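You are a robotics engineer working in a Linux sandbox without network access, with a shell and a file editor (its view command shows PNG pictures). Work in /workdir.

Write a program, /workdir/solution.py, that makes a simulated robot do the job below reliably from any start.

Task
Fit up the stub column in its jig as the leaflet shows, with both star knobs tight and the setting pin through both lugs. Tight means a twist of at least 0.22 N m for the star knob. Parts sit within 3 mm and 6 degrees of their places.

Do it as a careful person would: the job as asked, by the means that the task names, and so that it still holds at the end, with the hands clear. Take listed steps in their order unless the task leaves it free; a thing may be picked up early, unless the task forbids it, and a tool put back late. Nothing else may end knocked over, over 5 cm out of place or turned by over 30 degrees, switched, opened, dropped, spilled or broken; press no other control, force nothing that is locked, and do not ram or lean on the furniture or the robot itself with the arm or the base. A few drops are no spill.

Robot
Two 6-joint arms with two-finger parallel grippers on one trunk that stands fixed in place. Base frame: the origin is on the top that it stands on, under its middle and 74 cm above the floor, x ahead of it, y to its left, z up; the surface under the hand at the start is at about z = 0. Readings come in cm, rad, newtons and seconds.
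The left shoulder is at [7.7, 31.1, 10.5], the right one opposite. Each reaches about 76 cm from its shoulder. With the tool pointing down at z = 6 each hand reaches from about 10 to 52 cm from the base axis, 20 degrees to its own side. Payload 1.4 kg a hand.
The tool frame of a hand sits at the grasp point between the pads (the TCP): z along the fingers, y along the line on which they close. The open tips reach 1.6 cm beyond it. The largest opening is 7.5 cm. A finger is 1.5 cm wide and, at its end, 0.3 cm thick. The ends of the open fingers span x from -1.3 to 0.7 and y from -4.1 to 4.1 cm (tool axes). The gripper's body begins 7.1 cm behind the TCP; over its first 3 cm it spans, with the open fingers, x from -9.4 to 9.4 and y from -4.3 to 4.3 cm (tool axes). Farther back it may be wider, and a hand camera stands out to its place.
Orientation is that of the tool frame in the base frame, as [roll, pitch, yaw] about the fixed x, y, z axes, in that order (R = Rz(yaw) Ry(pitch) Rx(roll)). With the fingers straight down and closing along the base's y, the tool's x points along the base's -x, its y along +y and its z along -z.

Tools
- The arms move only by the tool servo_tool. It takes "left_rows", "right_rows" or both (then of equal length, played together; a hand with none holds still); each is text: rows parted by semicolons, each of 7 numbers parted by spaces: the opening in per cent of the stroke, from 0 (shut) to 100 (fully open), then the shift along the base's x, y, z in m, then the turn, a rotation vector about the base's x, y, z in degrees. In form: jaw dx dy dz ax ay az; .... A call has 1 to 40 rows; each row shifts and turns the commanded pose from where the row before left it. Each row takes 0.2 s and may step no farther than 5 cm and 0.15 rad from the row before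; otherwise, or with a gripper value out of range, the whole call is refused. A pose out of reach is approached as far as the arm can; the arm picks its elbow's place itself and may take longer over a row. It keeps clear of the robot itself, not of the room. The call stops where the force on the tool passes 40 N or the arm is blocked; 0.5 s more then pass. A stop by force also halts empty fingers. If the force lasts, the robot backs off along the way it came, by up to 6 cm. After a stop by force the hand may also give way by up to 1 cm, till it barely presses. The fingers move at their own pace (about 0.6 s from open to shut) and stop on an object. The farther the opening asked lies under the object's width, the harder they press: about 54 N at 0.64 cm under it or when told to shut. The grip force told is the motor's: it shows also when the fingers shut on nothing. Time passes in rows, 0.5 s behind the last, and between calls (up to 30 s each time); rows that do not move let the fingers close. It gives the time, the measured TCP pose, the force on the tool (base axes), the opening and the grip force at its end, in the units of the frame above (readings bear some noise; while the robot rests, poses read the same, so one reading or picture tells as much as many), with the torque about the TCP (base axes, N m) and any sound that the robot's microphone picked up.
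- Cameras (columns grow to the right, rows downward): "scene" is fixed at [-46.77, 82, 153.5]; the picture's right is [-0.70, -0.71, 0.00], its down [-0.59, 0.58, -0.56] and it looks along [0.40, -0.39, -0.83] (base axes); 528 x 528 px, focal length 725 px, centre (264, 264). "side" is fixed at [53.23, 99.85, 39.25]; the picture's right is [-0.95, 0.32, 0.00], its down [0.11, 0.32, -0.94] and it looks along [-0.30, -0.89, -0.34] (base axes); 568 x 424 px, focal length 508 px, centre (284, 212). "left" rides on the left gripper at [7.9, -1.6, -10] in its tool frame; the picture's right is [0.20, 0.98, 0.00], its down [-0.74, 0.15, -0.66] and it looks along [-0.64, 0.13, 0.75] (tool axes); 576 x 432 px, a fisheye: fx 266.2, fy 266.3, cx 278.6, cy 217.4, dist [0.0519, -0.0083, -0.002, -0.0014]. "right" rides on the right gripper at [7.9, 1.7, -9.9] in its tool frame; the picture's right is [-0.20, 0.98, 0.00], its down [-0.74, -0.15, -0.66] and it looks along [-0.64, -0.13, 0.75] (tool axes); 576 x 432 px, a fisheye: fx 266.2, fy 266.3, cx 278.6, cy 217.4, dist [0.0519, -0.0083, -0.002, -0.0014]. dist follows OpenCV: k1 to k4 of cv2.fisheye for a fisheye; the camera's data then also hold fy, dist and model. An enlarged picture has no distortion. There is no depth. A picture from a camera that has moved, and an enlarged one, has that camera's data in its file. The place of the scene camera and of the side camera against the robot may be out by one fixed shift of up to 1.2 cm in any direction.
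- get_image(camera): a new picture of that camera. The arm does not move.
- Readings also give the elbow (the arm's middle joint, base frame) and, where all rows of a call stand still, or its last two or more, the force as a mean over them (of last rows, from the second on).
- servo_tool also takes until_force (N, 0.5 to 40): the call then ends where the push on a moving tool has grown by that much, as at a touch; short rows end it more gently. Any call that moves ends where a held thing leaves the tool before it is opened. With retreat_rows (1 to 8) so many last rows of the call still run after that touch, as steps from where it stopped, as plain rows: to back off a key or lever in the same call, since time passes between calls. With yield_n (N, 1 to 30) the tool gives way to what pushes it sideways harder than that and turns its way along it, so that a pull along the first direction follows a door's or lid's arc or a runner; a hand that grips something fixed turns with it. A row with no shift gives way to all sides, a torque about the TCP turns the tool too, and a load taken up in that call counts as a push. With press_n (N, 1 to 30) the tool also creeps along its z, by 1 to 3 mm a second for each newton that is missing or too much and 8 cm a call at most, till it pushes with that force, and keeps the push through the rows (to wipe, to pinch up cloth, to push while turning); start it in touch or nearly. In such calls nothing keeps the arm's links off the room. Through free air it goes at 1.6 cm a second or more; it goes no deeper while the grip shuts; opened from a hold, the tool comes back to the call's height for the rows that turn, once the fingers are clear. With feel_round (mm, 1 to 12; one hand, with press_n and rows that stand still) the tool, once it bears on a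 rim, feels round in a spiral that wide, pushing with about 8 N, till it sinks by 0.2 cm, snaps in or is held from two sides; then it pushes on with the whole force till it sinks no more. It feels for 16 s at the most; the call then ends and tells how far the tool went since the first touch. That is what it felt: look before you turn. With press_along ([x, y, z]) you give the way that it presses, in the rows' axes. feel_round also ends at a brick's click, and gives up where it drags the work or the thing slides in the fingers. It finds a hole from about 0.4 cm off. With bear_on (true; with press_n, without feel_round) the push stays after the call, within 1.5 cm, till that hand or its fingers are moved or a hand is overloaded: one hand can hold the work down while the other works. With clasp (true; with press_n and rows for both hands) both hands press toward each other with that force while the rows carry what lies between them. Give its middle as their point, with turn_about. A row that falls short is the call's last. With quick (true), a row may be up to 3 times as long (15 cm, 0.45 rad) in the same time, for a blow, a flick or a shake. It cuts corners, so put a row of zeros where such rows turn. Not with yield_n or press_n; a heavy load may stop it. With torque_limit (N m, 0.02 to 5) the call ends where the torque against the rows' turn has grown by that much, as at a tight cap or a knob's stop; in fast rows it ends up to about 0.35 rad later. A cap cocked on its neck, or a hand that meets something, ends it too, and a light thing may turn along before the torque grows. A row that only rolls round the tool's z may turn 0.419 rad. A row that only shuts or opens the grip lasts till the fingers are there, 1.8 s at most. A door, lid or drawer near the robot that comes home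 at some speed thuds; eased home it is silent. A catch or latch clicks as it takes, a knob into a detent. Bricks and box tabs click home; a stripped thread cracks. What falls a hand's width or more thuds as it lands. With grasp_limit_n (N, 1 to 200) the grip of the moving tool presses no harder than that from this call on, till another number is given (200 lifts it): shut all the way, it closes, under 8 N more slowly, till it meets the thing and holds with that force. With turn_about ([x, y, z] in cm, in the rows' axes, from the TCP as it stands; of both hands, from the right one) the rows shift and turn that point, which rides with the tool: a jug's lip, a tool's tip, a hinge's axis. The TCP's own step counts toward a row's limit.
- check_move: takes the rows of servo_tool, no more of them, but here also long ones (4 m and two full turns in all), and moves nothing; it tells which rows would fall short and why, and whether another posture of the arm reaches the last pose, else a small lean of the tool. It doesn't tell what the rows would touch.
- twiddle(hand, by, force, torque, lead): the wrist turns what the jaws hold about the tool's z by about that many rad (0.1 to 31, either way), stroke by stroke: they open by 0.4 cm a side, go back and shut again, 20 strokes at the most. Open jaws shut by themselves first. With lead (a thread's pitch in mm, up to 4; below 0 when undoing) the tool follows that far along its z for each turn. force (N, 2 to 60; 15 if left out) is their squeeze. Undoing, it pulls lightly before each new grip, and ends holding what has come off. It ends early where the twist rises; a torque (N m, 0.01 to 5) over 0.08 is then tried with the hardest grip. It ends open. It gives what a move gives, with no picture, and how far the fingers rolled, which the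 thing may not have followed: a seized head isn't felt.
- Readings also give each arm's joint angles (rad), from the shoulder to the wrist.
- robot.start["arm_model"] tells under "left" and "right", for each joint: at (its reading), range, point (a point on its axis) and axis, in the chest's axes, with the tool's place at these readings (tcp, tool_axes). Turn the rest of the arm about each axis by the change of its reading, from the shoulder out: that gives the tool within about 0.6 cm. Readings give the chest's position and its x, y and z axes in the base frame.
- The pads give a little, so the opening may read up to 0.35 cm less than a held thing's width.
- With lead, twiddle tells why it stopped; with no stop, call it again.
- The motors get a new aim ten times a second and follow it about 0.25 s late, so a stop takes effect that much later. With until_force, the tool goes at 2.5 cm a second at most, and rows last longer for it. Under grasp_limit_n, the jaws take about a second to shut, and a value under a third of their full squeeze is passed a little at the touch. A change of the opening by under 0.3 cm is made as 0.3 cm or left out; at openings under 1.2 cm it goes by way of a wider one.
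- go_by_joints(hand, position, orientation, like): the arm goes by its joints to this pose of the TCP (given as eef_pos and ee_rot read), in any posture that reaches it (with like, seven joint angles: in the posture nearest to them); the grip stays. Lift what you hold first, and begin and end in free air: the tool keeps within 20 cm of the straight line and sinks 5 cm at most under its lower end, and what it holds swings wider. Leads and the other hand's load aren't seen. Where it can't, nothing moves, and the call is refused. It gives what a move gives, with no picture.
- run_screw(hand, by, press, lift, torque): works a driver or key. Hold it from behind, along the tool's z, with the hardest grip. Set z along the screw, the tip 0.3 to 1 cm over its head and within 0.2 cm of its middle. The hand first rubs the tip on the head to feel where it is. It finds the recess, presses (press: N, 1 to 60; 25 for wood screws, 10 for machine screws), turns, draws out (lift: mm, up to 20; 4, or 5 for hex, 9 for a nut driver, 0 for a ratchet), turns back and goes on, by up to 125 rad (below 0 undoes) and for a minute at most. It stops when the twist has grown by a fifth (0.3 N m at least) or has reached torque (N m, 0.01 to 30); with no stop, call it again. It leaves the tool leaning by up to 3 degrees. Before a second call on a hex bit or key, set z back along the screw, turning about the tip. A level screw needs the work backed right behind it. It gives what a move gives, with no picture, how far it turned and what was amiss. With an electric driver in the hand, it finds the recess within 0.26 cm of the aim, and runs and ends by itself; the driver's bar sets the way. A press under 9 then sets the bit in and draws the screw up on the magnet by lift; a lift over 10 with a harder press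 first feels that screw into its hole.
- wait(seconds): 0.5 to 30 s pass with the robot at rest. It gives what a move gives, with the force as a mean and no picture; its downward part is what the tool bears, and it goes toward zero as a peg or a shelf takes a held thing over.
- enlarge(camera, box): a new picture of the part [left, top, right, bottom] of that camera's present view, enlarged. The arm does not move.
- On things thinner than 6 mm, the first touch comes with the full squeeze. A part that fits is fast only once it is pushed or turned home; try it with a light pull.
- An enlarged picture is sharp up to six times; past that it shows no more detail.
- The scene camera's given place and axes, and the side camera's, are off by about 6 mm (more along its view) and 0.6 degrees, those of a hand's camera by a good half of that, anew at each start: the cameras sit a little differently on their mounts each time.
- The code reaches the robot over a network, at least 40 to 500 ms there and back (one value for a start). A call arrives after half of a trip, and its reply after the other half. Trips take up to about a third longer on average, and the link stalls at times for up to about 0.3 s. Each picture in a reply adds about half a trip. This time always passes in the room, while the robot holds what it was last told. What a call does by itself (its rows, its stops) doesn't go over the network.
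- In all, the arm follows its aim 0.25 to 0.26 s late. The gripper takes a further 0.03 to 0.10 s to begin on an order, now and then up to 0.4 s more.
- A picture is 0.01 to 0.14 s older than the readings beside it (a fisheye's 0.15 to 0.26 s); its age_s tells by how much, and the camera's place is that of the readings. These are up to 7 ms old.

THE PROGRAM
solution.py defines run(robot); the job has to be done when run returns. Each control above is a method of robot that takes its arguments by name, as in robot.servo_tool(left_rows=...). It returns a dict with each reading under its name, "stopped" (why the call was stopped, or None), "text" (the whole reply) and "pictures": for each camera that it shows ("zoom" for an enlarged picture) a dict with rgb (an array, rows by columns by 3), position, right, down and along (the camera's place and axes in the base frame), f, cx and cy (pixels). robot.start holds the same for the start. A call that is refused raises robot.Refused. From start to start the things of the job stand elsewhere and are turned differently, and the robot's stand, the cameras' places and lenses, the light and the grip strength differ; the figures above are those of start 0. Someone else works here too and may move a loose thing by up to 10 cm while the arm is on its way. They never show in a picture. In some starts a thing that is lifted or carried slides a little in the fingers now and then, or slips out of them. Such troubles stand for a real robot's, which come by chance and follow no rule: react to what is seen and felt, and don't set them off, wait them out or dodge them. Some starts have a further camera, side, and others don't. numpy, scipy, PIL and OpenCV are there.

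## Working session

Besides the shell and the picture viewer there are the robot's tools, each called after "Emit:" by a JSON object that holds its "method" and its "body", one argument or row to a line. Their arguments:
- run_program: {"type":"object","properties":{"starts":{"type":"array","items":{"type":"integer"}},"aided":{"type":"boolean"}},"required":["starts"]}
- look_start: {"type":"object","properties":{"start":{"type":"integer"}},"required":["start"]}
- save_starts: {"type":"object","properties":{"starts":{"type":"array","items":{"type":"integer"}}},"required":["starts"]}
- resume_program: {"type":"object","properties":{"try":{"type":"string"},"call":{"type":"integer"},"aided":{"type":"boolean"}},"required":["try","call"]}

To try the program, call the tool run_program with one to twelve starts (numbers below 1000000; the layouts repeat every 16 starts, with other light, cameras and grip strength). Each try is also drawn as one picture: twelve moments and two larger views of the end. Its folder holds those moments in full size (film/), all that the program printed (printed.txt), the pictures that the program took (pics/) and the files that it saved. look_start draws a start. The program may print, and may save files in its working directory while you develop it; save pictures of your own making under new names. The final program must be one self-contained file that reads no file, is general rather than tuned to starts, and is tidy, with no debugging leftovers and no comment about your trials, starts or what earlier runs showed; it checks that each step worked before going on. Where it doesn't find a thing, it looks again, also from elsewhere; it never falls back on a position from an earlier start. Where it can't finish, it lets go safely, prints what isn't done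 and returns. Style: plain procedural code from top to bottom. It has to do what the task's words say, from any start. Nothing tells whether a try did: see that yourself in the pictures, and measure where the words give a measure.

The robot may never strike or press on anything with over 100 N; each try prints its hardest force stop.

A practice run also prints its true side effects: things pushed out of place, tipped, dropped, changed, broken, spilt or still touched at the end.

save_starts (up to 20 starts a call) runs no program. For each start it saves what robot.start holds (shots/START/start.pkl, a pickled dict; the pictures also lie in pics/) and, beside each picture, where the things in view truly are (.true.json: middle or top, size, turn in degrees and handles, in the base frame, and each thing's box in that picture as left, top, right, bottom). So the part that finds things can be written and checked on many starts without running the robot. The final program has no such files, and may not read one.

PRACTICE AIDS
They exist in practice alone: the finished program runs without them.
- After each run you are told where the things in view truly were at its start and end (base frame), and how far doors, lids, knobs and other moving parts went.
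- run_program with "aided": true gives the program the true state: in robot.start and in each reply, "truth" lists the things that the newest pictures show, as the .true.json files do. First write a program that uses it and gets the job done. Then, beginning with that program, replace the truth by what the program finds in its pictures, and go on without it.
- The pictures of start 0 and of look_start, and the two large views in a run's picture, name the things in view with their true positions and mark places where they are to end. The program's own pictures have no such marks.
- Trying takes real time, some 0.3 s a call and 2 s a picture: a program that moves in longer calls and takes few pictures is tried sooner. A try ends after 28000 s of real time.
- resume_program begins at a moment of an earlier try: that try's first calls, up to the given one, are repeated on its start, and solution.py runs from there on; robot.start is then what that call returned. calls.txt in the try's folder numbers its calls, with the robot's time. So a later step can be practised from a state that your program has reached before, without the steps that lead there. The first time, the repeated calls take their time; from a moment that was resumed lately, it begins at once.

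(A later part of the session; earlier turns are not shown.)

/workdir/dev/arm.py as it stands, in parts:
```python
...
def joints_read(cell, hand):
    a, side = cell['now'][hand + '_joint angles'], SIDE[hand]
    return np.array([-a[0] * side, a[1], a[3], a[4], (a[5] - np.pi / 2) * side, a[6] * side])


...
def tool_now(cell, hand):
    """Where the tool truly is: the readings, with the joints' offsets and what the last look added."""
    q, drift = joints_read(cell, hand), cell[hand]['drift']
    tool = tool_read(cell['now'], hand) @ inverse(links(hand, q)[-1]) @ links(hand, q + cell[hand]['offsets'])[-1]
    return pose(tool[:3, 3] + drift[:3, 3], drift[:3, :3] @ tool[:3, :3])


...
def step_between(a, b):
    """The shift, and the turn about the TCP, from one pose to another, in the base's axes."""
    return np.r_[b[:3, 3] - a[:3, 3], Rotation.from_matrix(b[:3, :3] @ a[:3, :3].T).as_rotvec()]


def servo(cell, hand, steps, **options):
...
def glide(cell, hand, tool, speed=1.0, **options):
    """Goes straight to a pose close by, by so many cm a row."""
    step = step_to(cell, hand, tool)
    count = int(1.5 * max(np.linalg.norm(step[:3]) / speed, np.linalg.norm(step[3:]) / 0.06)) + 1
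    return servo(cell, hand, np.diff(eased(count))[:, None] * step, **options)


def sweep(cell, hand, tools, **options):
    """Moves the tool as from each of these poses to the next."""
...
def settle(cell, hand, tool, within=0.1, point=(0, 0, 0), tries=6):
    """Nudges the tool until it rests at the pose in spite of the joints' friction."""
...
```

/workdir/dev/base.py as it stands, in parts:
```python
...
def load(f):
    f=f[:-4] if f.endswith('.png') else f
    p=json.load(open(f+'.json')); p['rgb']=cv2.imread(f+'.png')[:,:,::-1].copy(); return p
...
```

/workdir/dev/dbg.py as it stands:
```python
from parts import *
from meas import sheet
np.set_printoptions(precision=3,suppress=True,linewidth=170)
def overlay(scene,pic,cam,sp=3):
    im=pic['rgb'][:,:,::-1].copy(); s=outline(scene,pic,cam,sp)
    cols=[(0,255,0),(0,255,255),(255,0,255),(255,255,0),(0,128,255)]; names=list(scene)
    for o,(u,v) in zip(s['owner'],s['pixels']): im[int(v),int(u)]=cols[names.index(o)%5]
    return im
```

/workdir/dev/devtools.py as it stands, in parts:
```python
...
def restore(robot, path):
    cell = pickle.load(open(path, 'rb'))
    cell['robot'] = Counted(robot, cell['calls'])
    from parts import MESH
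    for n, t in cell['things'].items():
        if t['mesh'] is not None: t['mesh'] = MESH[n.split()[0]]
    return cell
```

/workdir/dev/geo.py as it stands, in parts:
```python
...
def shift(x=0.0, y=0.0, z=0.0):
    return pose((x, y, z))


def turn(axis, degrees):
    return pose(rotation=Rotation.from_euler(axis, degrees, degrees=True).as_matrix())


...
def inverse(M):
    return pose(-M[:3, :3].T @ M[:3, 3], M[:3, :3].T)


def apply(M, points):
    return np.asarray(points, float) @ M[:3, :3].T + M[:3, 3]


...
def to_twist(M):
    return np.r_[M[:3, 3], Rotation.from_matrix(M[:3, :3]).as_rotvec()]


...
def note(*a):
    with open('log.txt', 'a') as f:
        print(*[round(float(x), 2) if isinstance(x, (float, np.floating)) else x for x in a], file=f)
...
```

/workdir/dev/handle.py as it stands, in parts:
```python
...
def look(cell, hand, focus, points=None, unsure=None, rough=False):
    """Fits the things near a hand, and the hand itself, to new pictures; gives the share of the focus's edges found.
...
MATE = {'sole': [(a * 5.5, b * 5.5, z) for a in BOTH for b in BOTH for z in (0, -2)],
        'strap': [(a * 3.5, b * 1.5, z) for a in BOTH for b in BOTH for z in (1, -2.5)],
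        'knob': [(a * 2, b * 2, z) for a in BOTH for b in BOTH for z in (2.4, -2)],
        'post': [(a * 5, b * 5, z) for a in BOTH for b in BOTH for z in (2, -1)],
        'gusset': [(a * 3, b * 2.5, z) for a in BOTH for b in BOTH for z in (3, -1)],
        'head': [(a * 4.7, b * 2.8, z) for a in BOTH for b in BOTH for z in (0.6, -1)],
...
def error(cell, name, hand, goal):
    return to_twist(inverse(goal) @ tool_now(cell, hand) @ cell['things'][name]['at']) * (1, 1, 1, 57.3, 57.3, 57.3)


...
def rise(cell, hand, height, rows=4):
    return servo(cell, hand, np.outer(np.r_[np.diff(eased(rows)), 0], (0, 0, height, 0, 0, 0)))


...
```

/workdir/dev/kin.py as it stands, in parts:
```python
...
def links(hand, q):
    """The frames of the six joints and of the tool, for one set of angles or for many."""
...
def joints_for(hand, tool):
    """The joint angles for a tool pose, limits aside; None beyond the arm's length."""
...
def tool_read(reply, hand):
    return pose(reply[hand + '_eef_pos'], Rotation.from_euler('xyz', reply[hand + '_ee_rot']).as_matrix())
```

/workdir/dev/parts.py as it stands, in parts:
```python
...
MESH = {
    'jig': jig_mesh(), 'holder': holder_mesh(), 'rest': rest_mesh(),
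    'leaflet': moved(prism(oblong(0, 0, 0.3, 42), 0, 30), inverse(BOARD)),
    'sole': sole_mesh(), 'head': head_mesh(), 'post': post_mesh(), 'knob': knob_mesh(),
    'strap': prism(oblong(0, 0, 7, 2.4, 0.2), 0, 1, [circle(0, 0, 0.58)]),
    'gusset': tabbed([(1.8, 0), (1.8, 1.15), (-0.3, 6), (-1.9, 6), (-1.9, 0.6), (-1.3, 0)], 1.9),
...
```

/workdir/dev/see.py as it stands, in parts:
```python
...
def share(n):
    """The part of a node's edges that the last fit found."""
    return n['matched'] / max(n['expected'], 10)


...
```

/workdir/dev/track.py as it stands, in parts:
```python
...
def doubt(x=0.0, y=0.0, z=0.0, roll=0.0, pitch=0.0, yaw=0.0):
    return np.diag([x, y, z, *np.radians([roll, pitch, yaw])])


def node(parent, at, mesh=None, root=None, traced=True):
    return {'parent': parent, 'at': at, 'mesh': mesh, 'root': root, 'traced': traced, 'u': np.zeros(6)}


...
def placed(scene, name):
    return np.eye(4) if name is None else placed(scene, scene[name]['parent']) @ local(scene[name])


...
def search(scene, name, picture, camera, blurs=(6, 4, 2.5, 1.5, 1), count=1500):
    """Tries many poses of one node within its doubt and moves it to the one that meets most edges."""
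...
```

```bash
/workdir/dev/L 300 | grep -v "moved sole" | grep -v "^look"
```

```text
/workdir/runs/020_start8
gate [ 0.01  0.2   0.92 -0.03  0.13  0.07] [0.4, -1.0, 0.2] 822.8 None
lowered [-0.26  0.37  0.55  0.59  0.85 -0.  ] [-2.0, 0.3, 4.8] 824.7 None
felt [-0.31  0.42  0.47  3.94  6.89  1.22] [-1.7, 1.3, 11.9] 841.8 None
, 1.0]]
   moved gusset 1 [ 0.18 -0.    0.04 -0.14 -1.93  0.03] sd [0.05 0.01 0.02 0.1  0.59 0.12]
   moved gusset 1 [ 0.02  0.01  0.01  0.26 -0.79  0.02] sd [0.05 0.01 0.02 0.09 0.46 0.09]
gate [ 0.19 -0.14  0.75 -0.02 -0.1   0.03] [-0.1, 1.1, -1.4] 862.7 None
lowered [-0.04  0.01  0.11  0.35  0.49  0.  ] [0.2, -1.4, -0.1] 864.6 None
   moved gusset 1 [-0.02 -0.01  0.01 -0.11  0.47 -0.04] sd [0.05 0.01 0.02 0.09 0.38 0.09]
gate [0.01 0.11 0.83 0.09 0.05 2.96] [0.3, -0.7, -0.6] 872.6 None
lowered [-0.15  0.13  0.55  0.19  0.69  2.84] [-1.1, 0.8, 5.4] 874.5 None
felt [-0.33  0.24  0.45  2.95  5.45  4.14] [-4.7, 2.0, 8.4] 891.5 None

   moved gusset 1 [ 0.16 -0.01  0.04 -0.19 -1.74 -0.25] sd [0.05 0.01 0.02 0.1  0.54 0.15]
   moved gusset 1 [ 0.03  0.01  0.02  0.2  -0.78  0.22] sd [0.05 0.01 0.02 0.09 0.36 0.09]
gate [ 0.03  0.11  0.75 -0.19  0.09 -0.05] [0.9, -0.2, -1.2] 912.6 None
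lowered [-0.26  0.27  0.63  0.44  0.94  0.08] [-3.0, -3.1, 4.8] 914.5 None
wiggled [-0.28  0.36  0.62  0.88  1.13 -0.1 ] [-3.9, 1.8, 3.5] 922.8 None
   moved gusset 1 [-0.02 -0.   -0.01 -0.17  0.77 -0.09] sd [0.05 0.01 0.02 0.09 0.42 0.13]
   moved gusset 1 [ 0.03  0.    0.01  0.13 -0.87  0.14] sd [0.05 0.01 0.02 0.1  0.38 0.09]
gate [ 0.14 -0.14  0.83  0.    0.24 -0.09] [0.3, 0.3, 0.2] 933.2 None
lowered [-0.    0.04  0.09  0.21  0.54  0.04] [0.7, -0.1, 0.4] 935.1 None
   moved gusset 1 [-0.01 -0.   -0.    0.02 -0.01 -0.  ] sd [0.05 0.01 0.02 0.1  0.37 0.09]
gate [-0.01  0.07  0.87  0.06 -0.04  3.11] [-0.1, -1.2, -0.3] 947.5 None
lowered [-0.14  0.13  0.58 -0.02  0.47  2.73] [-1.2, -0.3, 4.6] 949.4 None
wiggled [-0.23  0.12  0.57  0.19  1.07  2.87] [-2.4, -0.1, 4.0] 957.7 None
   moved gusset 1 [ 0.   -0.    0.   -0.04  0.07 -0.1 ] sd [0.05 0.01 0.02 0.09 0.39 0.13]
   moved gusset 1 [-0.   -0.   -0.    0.05 -0.12  0.08] sd [0.05 0.01 0.02 0.1  0.37 0.09]
   moved gusset 1 [ 0.02  0.    0.11 -0.07 -1.1   0.01] sd [0.06 0.01 0.02 0.18 0.97 0.11]
[0.95 0.08 1.9  0.65 0.34 0.53]
[ 0.87 -0.07  2.13  0.34  0.51  0.49]
```

```bash
cd /workdir
cat > solution.py <<'EOF'
import sys; sys.path.insert(0,'/workdir/dev')
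from handle import *
from devtools import *
def run(robot):
    cell=restore(robot,'/workdir/runs/019_start8/cell_gate.pkl')
    glide(cell,'left',shift(-3,0,5)@tool_now(cell,'left'))
    out={}
    for hand in SIDE:
        q0=joints_read(cell,hand); seq=[0]
        for target,step in ((24,3),(-24,3),(12,2),(0,1),(12,1)):
            while seq[-1]!=target: seq.append(seq[-1]+step*np.sign(target-seq[-1]))
        rows=[]
        for a,b in zip(seq,seq[1:]):
            sg=np.array([1,1,-1,1,1,1])
            servo(cell,hand,[step_between(links(hand,q0+sg*a*1e-3)[-1],links(hand,q0+sg*b*1e-3)[-1])])
            rows.append(np.r_[b,sg*(joints_read(cell,hand)-q0)*1e3,sg*(joints_for(hand,tool_read(cell['now'],hand))-q0)*1e3])
        out[hand]=np.array(rows); note(hand,q0)
    pickle.dump(out,open('hyst.pkl','wb'))
EOF
```

```text
(no output)
```

Emit:
{"method": "resume_program", "body": {
  "try": "runs/019_start8",
  "call": 424
}}

```text
start 8: the program ran to its end; ended at 935 s after 133 calls; force stops 0; side effects: col gusset0 is still touched; picture: runs/021_start8/film.png
truly, at the start (base frame, cm): sole plate middle [33.1, 40.3, 2.3], turned -93.0 degrees; slotted head plate middle [46.1, 39.6, 2.3], turned -93.0 degrees; square post middle [13.9, 47.8, 5.3], turned -38.0 degrees; stiffener gusset middle [25.3, -6.2, 4.7], turned 165.0 degrees; stiffener gusset middle [24.0, -11.0, 4.7], turned 165.0 degrees; stiffener gusset middle [22.7, -15.8, 4.7], turned 165.0 degrees; stiffener gusset middle [21.4, -20.7, 4.7], turned 165.0 degrees; fork lug middle [33.4, -8.3, 3.9], turned 165.0 degrees; fork lug middle [32.1, -13.2, 3.9], turned 165.0 degrees; setting pin middle [30.1, -20.9, 3.4], turned -105.0 degrees; clamp strap middle [22.8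, 62.2, 0.5], turned -65.0 degrees; clamp strap middle [44.5, 55.7, 0.5], turned 30.0 degrees; star knob middle [47.3, 5.1, 1.2], turned -92.0 degrees; star knob middle [55.1, -23.4, 1.2], turned -156.0 degrees; plate rest middle [38.4, 40.0, 1.0], turned -93.0 degrees; gusset holder middle [27.4, -14.5, 1.6], turned -105.0 degrees
truly, at the end (base frame, cm): sole plate middle [32.0, 15.0, 2.3], turned -180.0 degrees; slotted head plate middle [46.1, 39.6, 2.3], turned -93.0 degrees; square post middle [32.0, 15.0, 7.3], turned -90.0 degrees; stiffener gusset middle [24.9, 15.2, 11.4], turned -178.0 degrees; stiffener gusset middle [24.0, -11.0, 4.7], turned 165.0 degrees; stiffener gusset middle [22.7, -15.8, 4.7], turned 165.0 degrees; fork lug middle [33.4, -8.3, 3.9], turned 165.0 degrees; fork lug middle [32.1, -13.2, 3.9], turned 165.0 degrees; setting pin middle [30.1, -20.9, 3.4], turned -105.0 degrees; clamp strap middle [36.4, 24.1, 3.1], turned 90.0 degrees; clamp strap middle [27.5, 6.0, 3.1], turned -90.0 degrees; star knob middle [27.5, 6.0, 4.8], turned 84.0 degrees; star knob middle [55.1, -23.4, 1.2], turned -156.0 degrees; plate rest middle [38.4, 40.0, 1.0], turned -93.0 degrees; gusset holder middle [27.4, -14.5, 1.6], turned -105.0 degrees; stub column leaflet middle [62.6, 6.3, 13.3], turned -86.0 degrees
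```

```bash
cd /workdir; d=$(ls -d runs/* | tail -1); python - <<EOF
import pickle,numpy as np,cv2
o=pickle.load(open('$d/hyst.pkl','rb'))
im=np.full((560,1680,3),255,np.uint8)
for r,h in enumerate(o):
    for j in range(6):
        c=np.array([140+280*j,140+280*r]); a=o[h]
        cv2.line(im,tuple(c+(-120,120)),tuple(c+(120,-120)),(200,200,200))
        for col,k in (((0,0,255),1),((255,0,0),7)):
            y=a[:,k+j]-(0 if k==1 else np.mean(a[:,7+j]-a[:,1+j]))
            p=(c+np.c_[a[:,0],-y]*5).astype(np.int32); cv2.polylines(im,[p],False,col,1,cv2.LINE_AA)
cv2.imwrite('/tmp/a.png',im)
EOF
cat $d/log.txt
```

```text
left [-0.99 -0.49  2.29  0.85  0.61  0.87]
right [-0.49 -0.36  1.75  1.13  0.04 -0.07]
```

View /tmp/a.png

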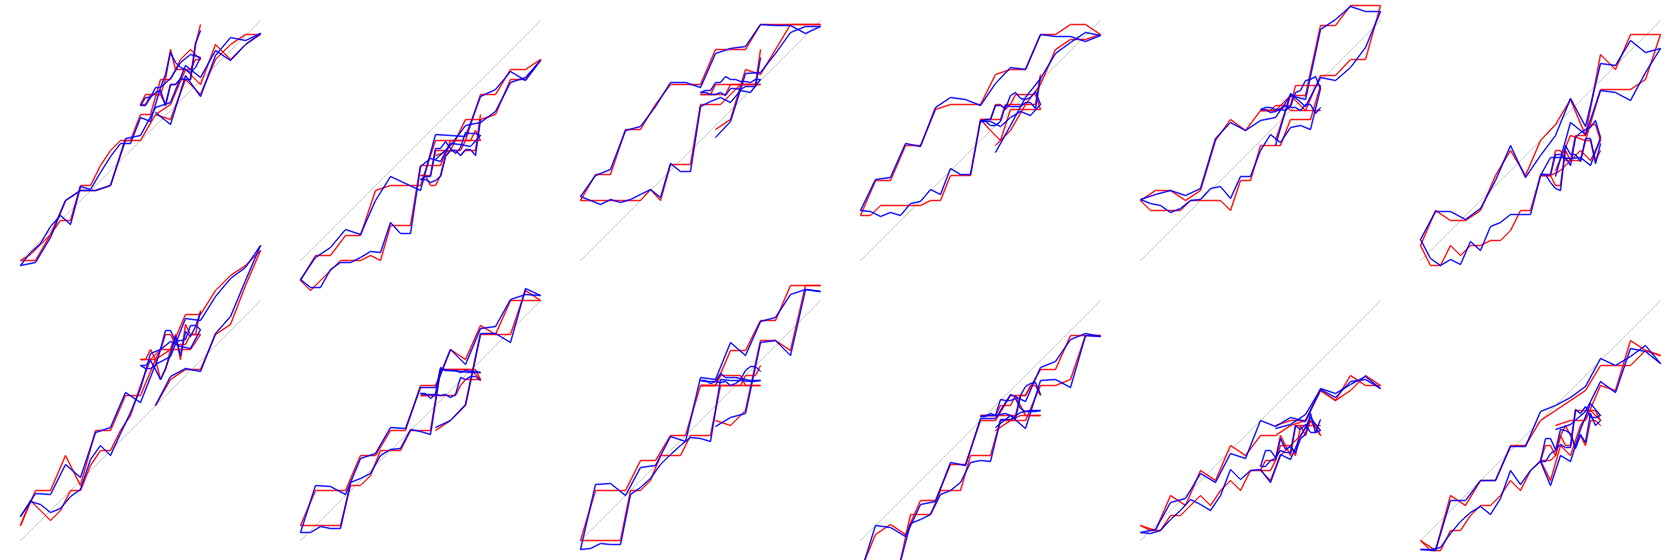

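```bash
cd /workdir
cat > solution.py <<'EOF'
import sys; sys.path.insert(0,'/workdir/dev')
from handle import *
from devtools import *
def run(robot):
    cell=restore(robot,'/workdir/runs/019_start8/cell_gate.pkl')
    plan,G,name=pickle.load(open('/workdir/runs/019_start8/plan.pkl','rb'))
    T=cell['things']; hand='left'
    def er(): return error(cell,name,hand,G)
    def tool(x,y,z,roll=0,pitch=0): return G@shift(x,y,z-0.6)@turn('xy',(roll,pitch))@shift(z=0.6)@inverse(T[name]['at'])
    def path(keys,n=4):
        pts=np.vstack([np.linspace(a,b,n+1)[:-1] for a,b in zip(keys,keys[1:])]+[keys[-1]])
        return sweep(cell,hand,[tool(*p) for p in pts])
    rng=np.random.default_rng(1)
    for k in range(24):
        P=apply(T[name]['at'],(0,0,-0.6)); ox,oy=rng.uniform(-0.1,0.1,2); s=rng.choice([-1,1])
        if k%2==0:
            start=(ox,oy,0.8,0,0); keys=[start,(ox,oy,0.3,0,0),(ox,oy,-0.3,0,0)]
        else:
            start=(ox-0.08,oy-0.15*s,0.95,-4*s,3); x,y=start[:2]
            keys=[start,(x,y,0.35,-4*s,3),(x+0.6,y+0.7*s,0.15,-4*s,3),(x+0.15,y+0.2*s,-0.3,0,0)]
        settle(cell,hand,tool(*start),0.08,P); a=er()
        path(np.array(keys,float)); b=er()
        note('PECK' if k%2==0 else 'TILT',np.array([ox,oy]),s,a,b,'IN' if b[2]<0.3 else 'miss',cell['now'][hand+'_wrist_force'])
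        rise(cell,hand,1.4); settle(cell,hand,tool(0,0,1.1),0.2,P)
        look(cell,hand,'sole',apply(G,MATE['gusset']))
EOF
```

```text
(no output)
```

Emit:
{"method": "resume_program", "body": {
  "try": "runs/019_start8",
  "call": 424
}}

```text
start 8: the program ran to its end; ended at 1111 s after 208 calls; force stops 0; side effects: col gusset0 is still touched; picture: runs/022_start8/film.png
truly, at the start (base frame, cm): sole plate middle [33.1, 40.3, 2.3], turned -93.0 degrees; slotted head plate middle [46.1, 39.6, 2.3], turned -93.0 degrees; square post middle [13.9, 47.8, 5.3], turned -38.0 degrees; stiffener gusset middle [25.3, -6.2, 4.7], turned 165.0 degrees; stiffener gusset middle [24.0, -11.0, 4.7], turned 165.0 degrees; stiffener gusset middle [22.7, -15.8, 4.7], turned 165.0 degrees; stiffener gusset middle [21.4, -20.7, 4.7], turned 165.0 degrees; fork lug middle [33.4, -8.3, 3.9], turned 165.0 degrees; fork lug middle [32.1, -13.2, 3.9], turned 165.0 degrees; setting pin middle [30.1, -20.9, 3.4], turned -105.0 degrees; clamp strap middle [22.8, 62.2, 0.5], turned -65.0 degrees; clamp strap middle [44.5, 55.7, 0.5], turned 30.0 degrees; star knob middle [47.3, 5.1, 1.2], turned -92.0 degrees; star knob middle [55.1, -23.4, 1.2], turned -156.0 degrees; plate rest middle [38.4, 40.0, 1.0], turned -93.0 degrees; gusset holder middle [27.4, -14.5, 1.6], turned -105.0 degrees
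truly, at the end (base frame, cm): sole plate middle [32.0, 15.0, 2.3], turned -180.0 degrees; slotted head plate middle [46.1, 39.6, 2.3], turned -93.0 degrees; square post middle [32.0, 15.0, 7.3], turned -90.0 degrees; stiffener gusset middle [27.5, 15.0, 6.4], turned -180.0 degrees; stiffener gusset middle [24.0, -11.0, 4.7], turned 165.0 degrees; stiffener gusset middle [22.7, -15.8, 4.7], turned 165.0 degrees; fork lug middle [33.4, -8.3, 3.9], turned 165.0 degrees; fork lug middle [32.1, -13.2, 3.9], turned 165.0 degrees; setting pin middle [30.1, -20.9, 3.4], turned -105.0 degrees; clamp strap middle [36.4, 24.1, 3.1], turned 90.0 degrees; clamp strap middle [27.5, 6.0, 3.1], turned -90.0 degrees; star knob middle [27.5, 6.0, 4.8], turned 84.0 degrees; star knob middle [55.1, -23.4, 1.2], turned -156.0 degrees; plate rest middle [38.4, 40.0, 1.0], turned -93.0 degrees; gusset holder middle [27.4, -14.5, 1.6], turned -105.0 degrees; stub column leaflet middle [62.6, 6.3, 13.3], turned -86.0 degrees
```

```bash
/workdir/dev/L 300 | grep -E "PECK|TILT" | sort -s -k1,1; /workdir/dev/L | grep "^look" | cut -d' ' -f7- | head -12
```

```text
PECK [0.   0.09] -1 [ 0.02  0.03  0.83  0.06  0.13 -0.01] [-0.27  0.19  0.54  0.61  0.62  0.  ] miss [-2.6, 0.8, 4.5]
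PECK [-0.02  0.07] -1 [ 0.01  0.08  0.77 -0.22 -0.1   0.01] [-0.24  0.3   0.56  0.32  0.73 -0.27] miss [-3.1, 0.3, 5.1]
PECK [0.05 0.01] 1 [ 0.04 -0.    0.79 -0.22 -0.04 -0.12] [-0.14 -0.03  0.07 -0.23  0.3  -0.01] IN [-1.6, 0.9, 2.8]
PECK [-0.01 -0.07] -1 [-0.03 -0.1   0.81  0.04  0.06 -0.03] [-0.13 -0.06  0.06  0.31  0.47  0.08] IN [0.0, -0.9, 0.5]
PECK [ 0.05 -0.04] -1 [ 0.08 -0.03  0.8  -0.02 -0.05  0.05] [-0.06 -0.    0.46  0.34  0.43  0.1 ] miss [-1.1, -0.3, 4.1]
PECK [0.04 0.01] 1 [-0.01  0.01  0.8  -0.17  0.12 -0.08] [-0.11 -0.03  0.02 -0.19  0.35 -0.03] IN [-4.4, 0.7, 5.0]
PECK [ 0.   -0.08] -1 [ 0.04 -0.1   0.8   0.16  0.25  0.06] [-0.06  0.02  0.06  0.49  0.91  0.26] IN [-0.8, 0.5, 2.7]
PECK [ 0.08 -0.09] 1 [ 0.05 -0.08  0.74 -0.01 -0.06  0.01] [-0.1   0.01  0.38  0.46  0.54  0.16] miss [-0.7, -0.6, 2.3]
PECK [0.03 0.07] -1 [ 0.12  0.08  0.86  0.04 -0.09 -0.3 ] [-0.11  0.11  0.17  0.16  0.84 -0.19] IN [-1.0, 0.3, 0.2]
PECK [0. 0.] 1 [ 0.04  0.03  0.76 -0.01  0.07 -0.35] [-0.13  0.    0.08  0.12  0.65 -0.11] IN [-1.0, -0.1, 2.3]
PECK [0.04 0.06] 1 [0.04 0.1  0.82 0.19 0.06 0.05] [-0.22  0.28  0.56  0.92  1.01 -0.04] miss [-2.7, 0.9, 5.9]
PECK [-0.08  0.07] 1 [-0.06  0.11  0.68  0.06  0.07  0.05] [-0.3   0.22  0.59  0.45  1.02  0.1 ] miss [-3.9, 1.0, 8.7]
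TILT [ 0.09 -0.04] -1 [ 0.01  0.05  0.98  4.19  3.15 -0.13] [-0.09  0.07  0.03  0.56  0.8  -0.04] IN [-0.8, 1.7, -1.2]
TILT [ 0.01 -0.09] -1 [-0.03  0.03  0.87  3.97  2.9  -0.08] [-0.11  0.07  0.06  0.96  0.61  0.12] IN [-2.7, 0.8, 2.8]
TILT [ 0.06 -0.04] -1 [-0.02  0.03  0.92  3.92  2.95 -0.04] [-0.17 -0.04  0.07  0.98  0.89  0.31] IN [-3.2, 2.9, -0.8]
TILT [-0.06 -0.05] -1 [-0.14  0.11  0.92  4.29  2.91 -0.01] [-0.13  0.05  0.06  1.02  0.46 -0.1 ] IN [-1.7, 1.5, 0.6]
TILT [0.1  0.09] -1 [ 0.05  0.24  1.01  4.04  2.62 -0.03] [-0.15  0.01  0.04  0.23  0.97  0.39] IN [-3.3, 2.1, -0.3]
TILT [-0.07  0.09] -1 [-0.14  0.17  0.99  4.13  2.93 -0.06] [-0.16  0.04  0.04  0.44  0.47 -0.05] IN [-1.4, 0.9, 2.1]
TILT [0.06 0.02] 1 [ 0.05 -0.12  0.94 -4.09  2.99  0.46] [-0.18 -0.05  0.04 -0.31  1.11  0.6 ] IN [-1.0, 2.0, 1.0]
TILT [-0.01 -0.09] 1 [-0.05 -0.23  0.99 -4.18  3.03  0.23] [-0.24  0.35  0.58  0.73  1.45 -0.18] miss [-1.8, -1.2, 4.0]
TILT [-0.05  0.07] 1 [-0.02 -0.17  0.88 -4.34  3.02  0.31] [-0.15 -0.04  0.08 -1.1   1.01  0.49] IN [-0.7, -0.6, 0.0]
TILT [-0.07  0.06] 1 [-0.11 -0.12  0.92 -4.19  3.17  0.22] [-0.13  0.03  0.04 -0.6   0.65  0.28] IN [-2.8, -0.7, 2.2]
TILT [ 0.06 -0.06] -1 [ 0.07  0.01  0.92  4.12  2.75 -0.19] [-0.12  0.04  0.02  1.05  0.73 -0.3 ] IN [-2.9, 2.0, 3.3]
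TILT [ 0.08 -0.01] 1 [-0.   -0.05  0.93 -4.17  3.11  0.09] [-0.1  -0.    0.03 -0.88  0.87  0.59] IN [0.3, -0.6, 0.9]
hand [-0.07 -0.07 -0.01  0.05 -0.08 -0.28]
hand [ 0.01  0.01 -0.02  0.06 -0.12  0.13]
hand [-0.01 -0.04  0.03 -0.02  0.06  0.03]
hand [ 0.07  0.08  0.    0.07 -0.04  0.15]
hand [-0.05 -0.03  0.   -0.09 -0.01 -0.24]
hand [ 0.02  0.03 -0.01  0.06 -0.05  0.24]
hand [ 0.   -0.01 -0.01 -0.05  0.09 -0.07]
hand [-0.   -0.01 -0.02  0.02  0.02 -0.05]
hand [-0.07 -0.05  0.03  0.02 -0.03 -0.09]
hand [ 0.05  0.01 -0.02 -0.    0.03  0.01]
hand [-0.    0.03  0.01 -0.02 -0.08  0.14]
hand [ 0.02  0.05 -0.01 -0.03  0.08 -0.06]
```

```bash
cd /workdir
cd dev; cat > t6.py <<'EOF'
from handle import *
from dbg import overlay
ims=[]
for k in (0,1):
    pic,M=pickle.load(open(f'/workdir/runs/020_start8/side{k}.pkl','rb'))
    sc={'camera':node(None,np.eye(4)),'g':node(None,M,MESH['gusset'],root=doubt(.2,.2,.2,1,1,1))}
    search(sc,'g',pic,'camera'); fit(sc,[(pic,'camera')],(8,5,3,2))
    print(share(sc['g']),to_twist(inverse(M)@placed(sc,'g'))*(1,1,1,57,57,57))
    ims.append(overlay(sc,pic,'camera',5))
cv2.imwrite('/tmp/a.png',cv2.resize(np.hstack(ims),None,fx=1.4,fy=1.4))
EOF
python t6.py
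```

```text
0.47125551989162573 [ 0.13  -0.101 -0.061 -1.006 -0.863 -1.242]
0.4816687159842999 [ 0.134  0.119  0.006  0.467 -0.798 -1.374]
```

View /tmp/a.png

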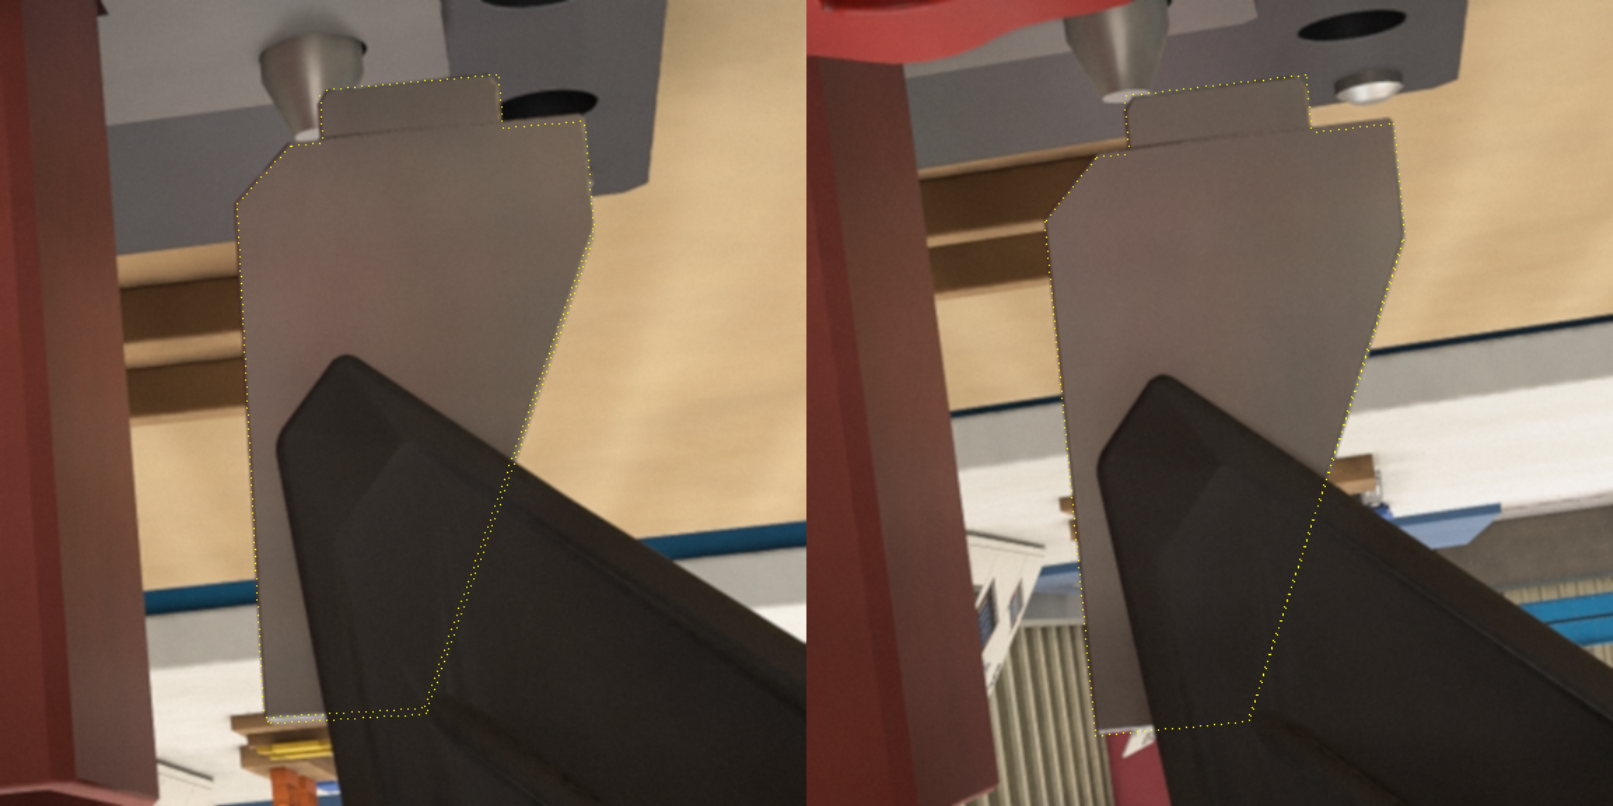

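```bash
cd /workdir/dev; cat >> t6.py <<'EOF'
ims=[]
for k in (0,1):
    pic,M=pickle.load(open(f'/workdir/runs/020_start8/side{k}.pkl','rb'))
    ims.append(cv2.resize(pic['rgb'][30:130,190:440,::-1],None,fx=6,fy=6,interpolation=cv2.INTER_CUBIC))
im=np.vstack(ims); cv2.imwrite('/tmp/a.png',np.clip((im.astype(float)-40)*2,0,255).astype(np.uint8)[::1])
EOF
python t6.py
```

```text
0.47125551989162573 [ 0.13  -0.101 -0.061 -1.006 -0.863 -1.242]
0.4816687159842999 [ 0.134  0.119  0.006  0.467 -0.798 -1.374]
```

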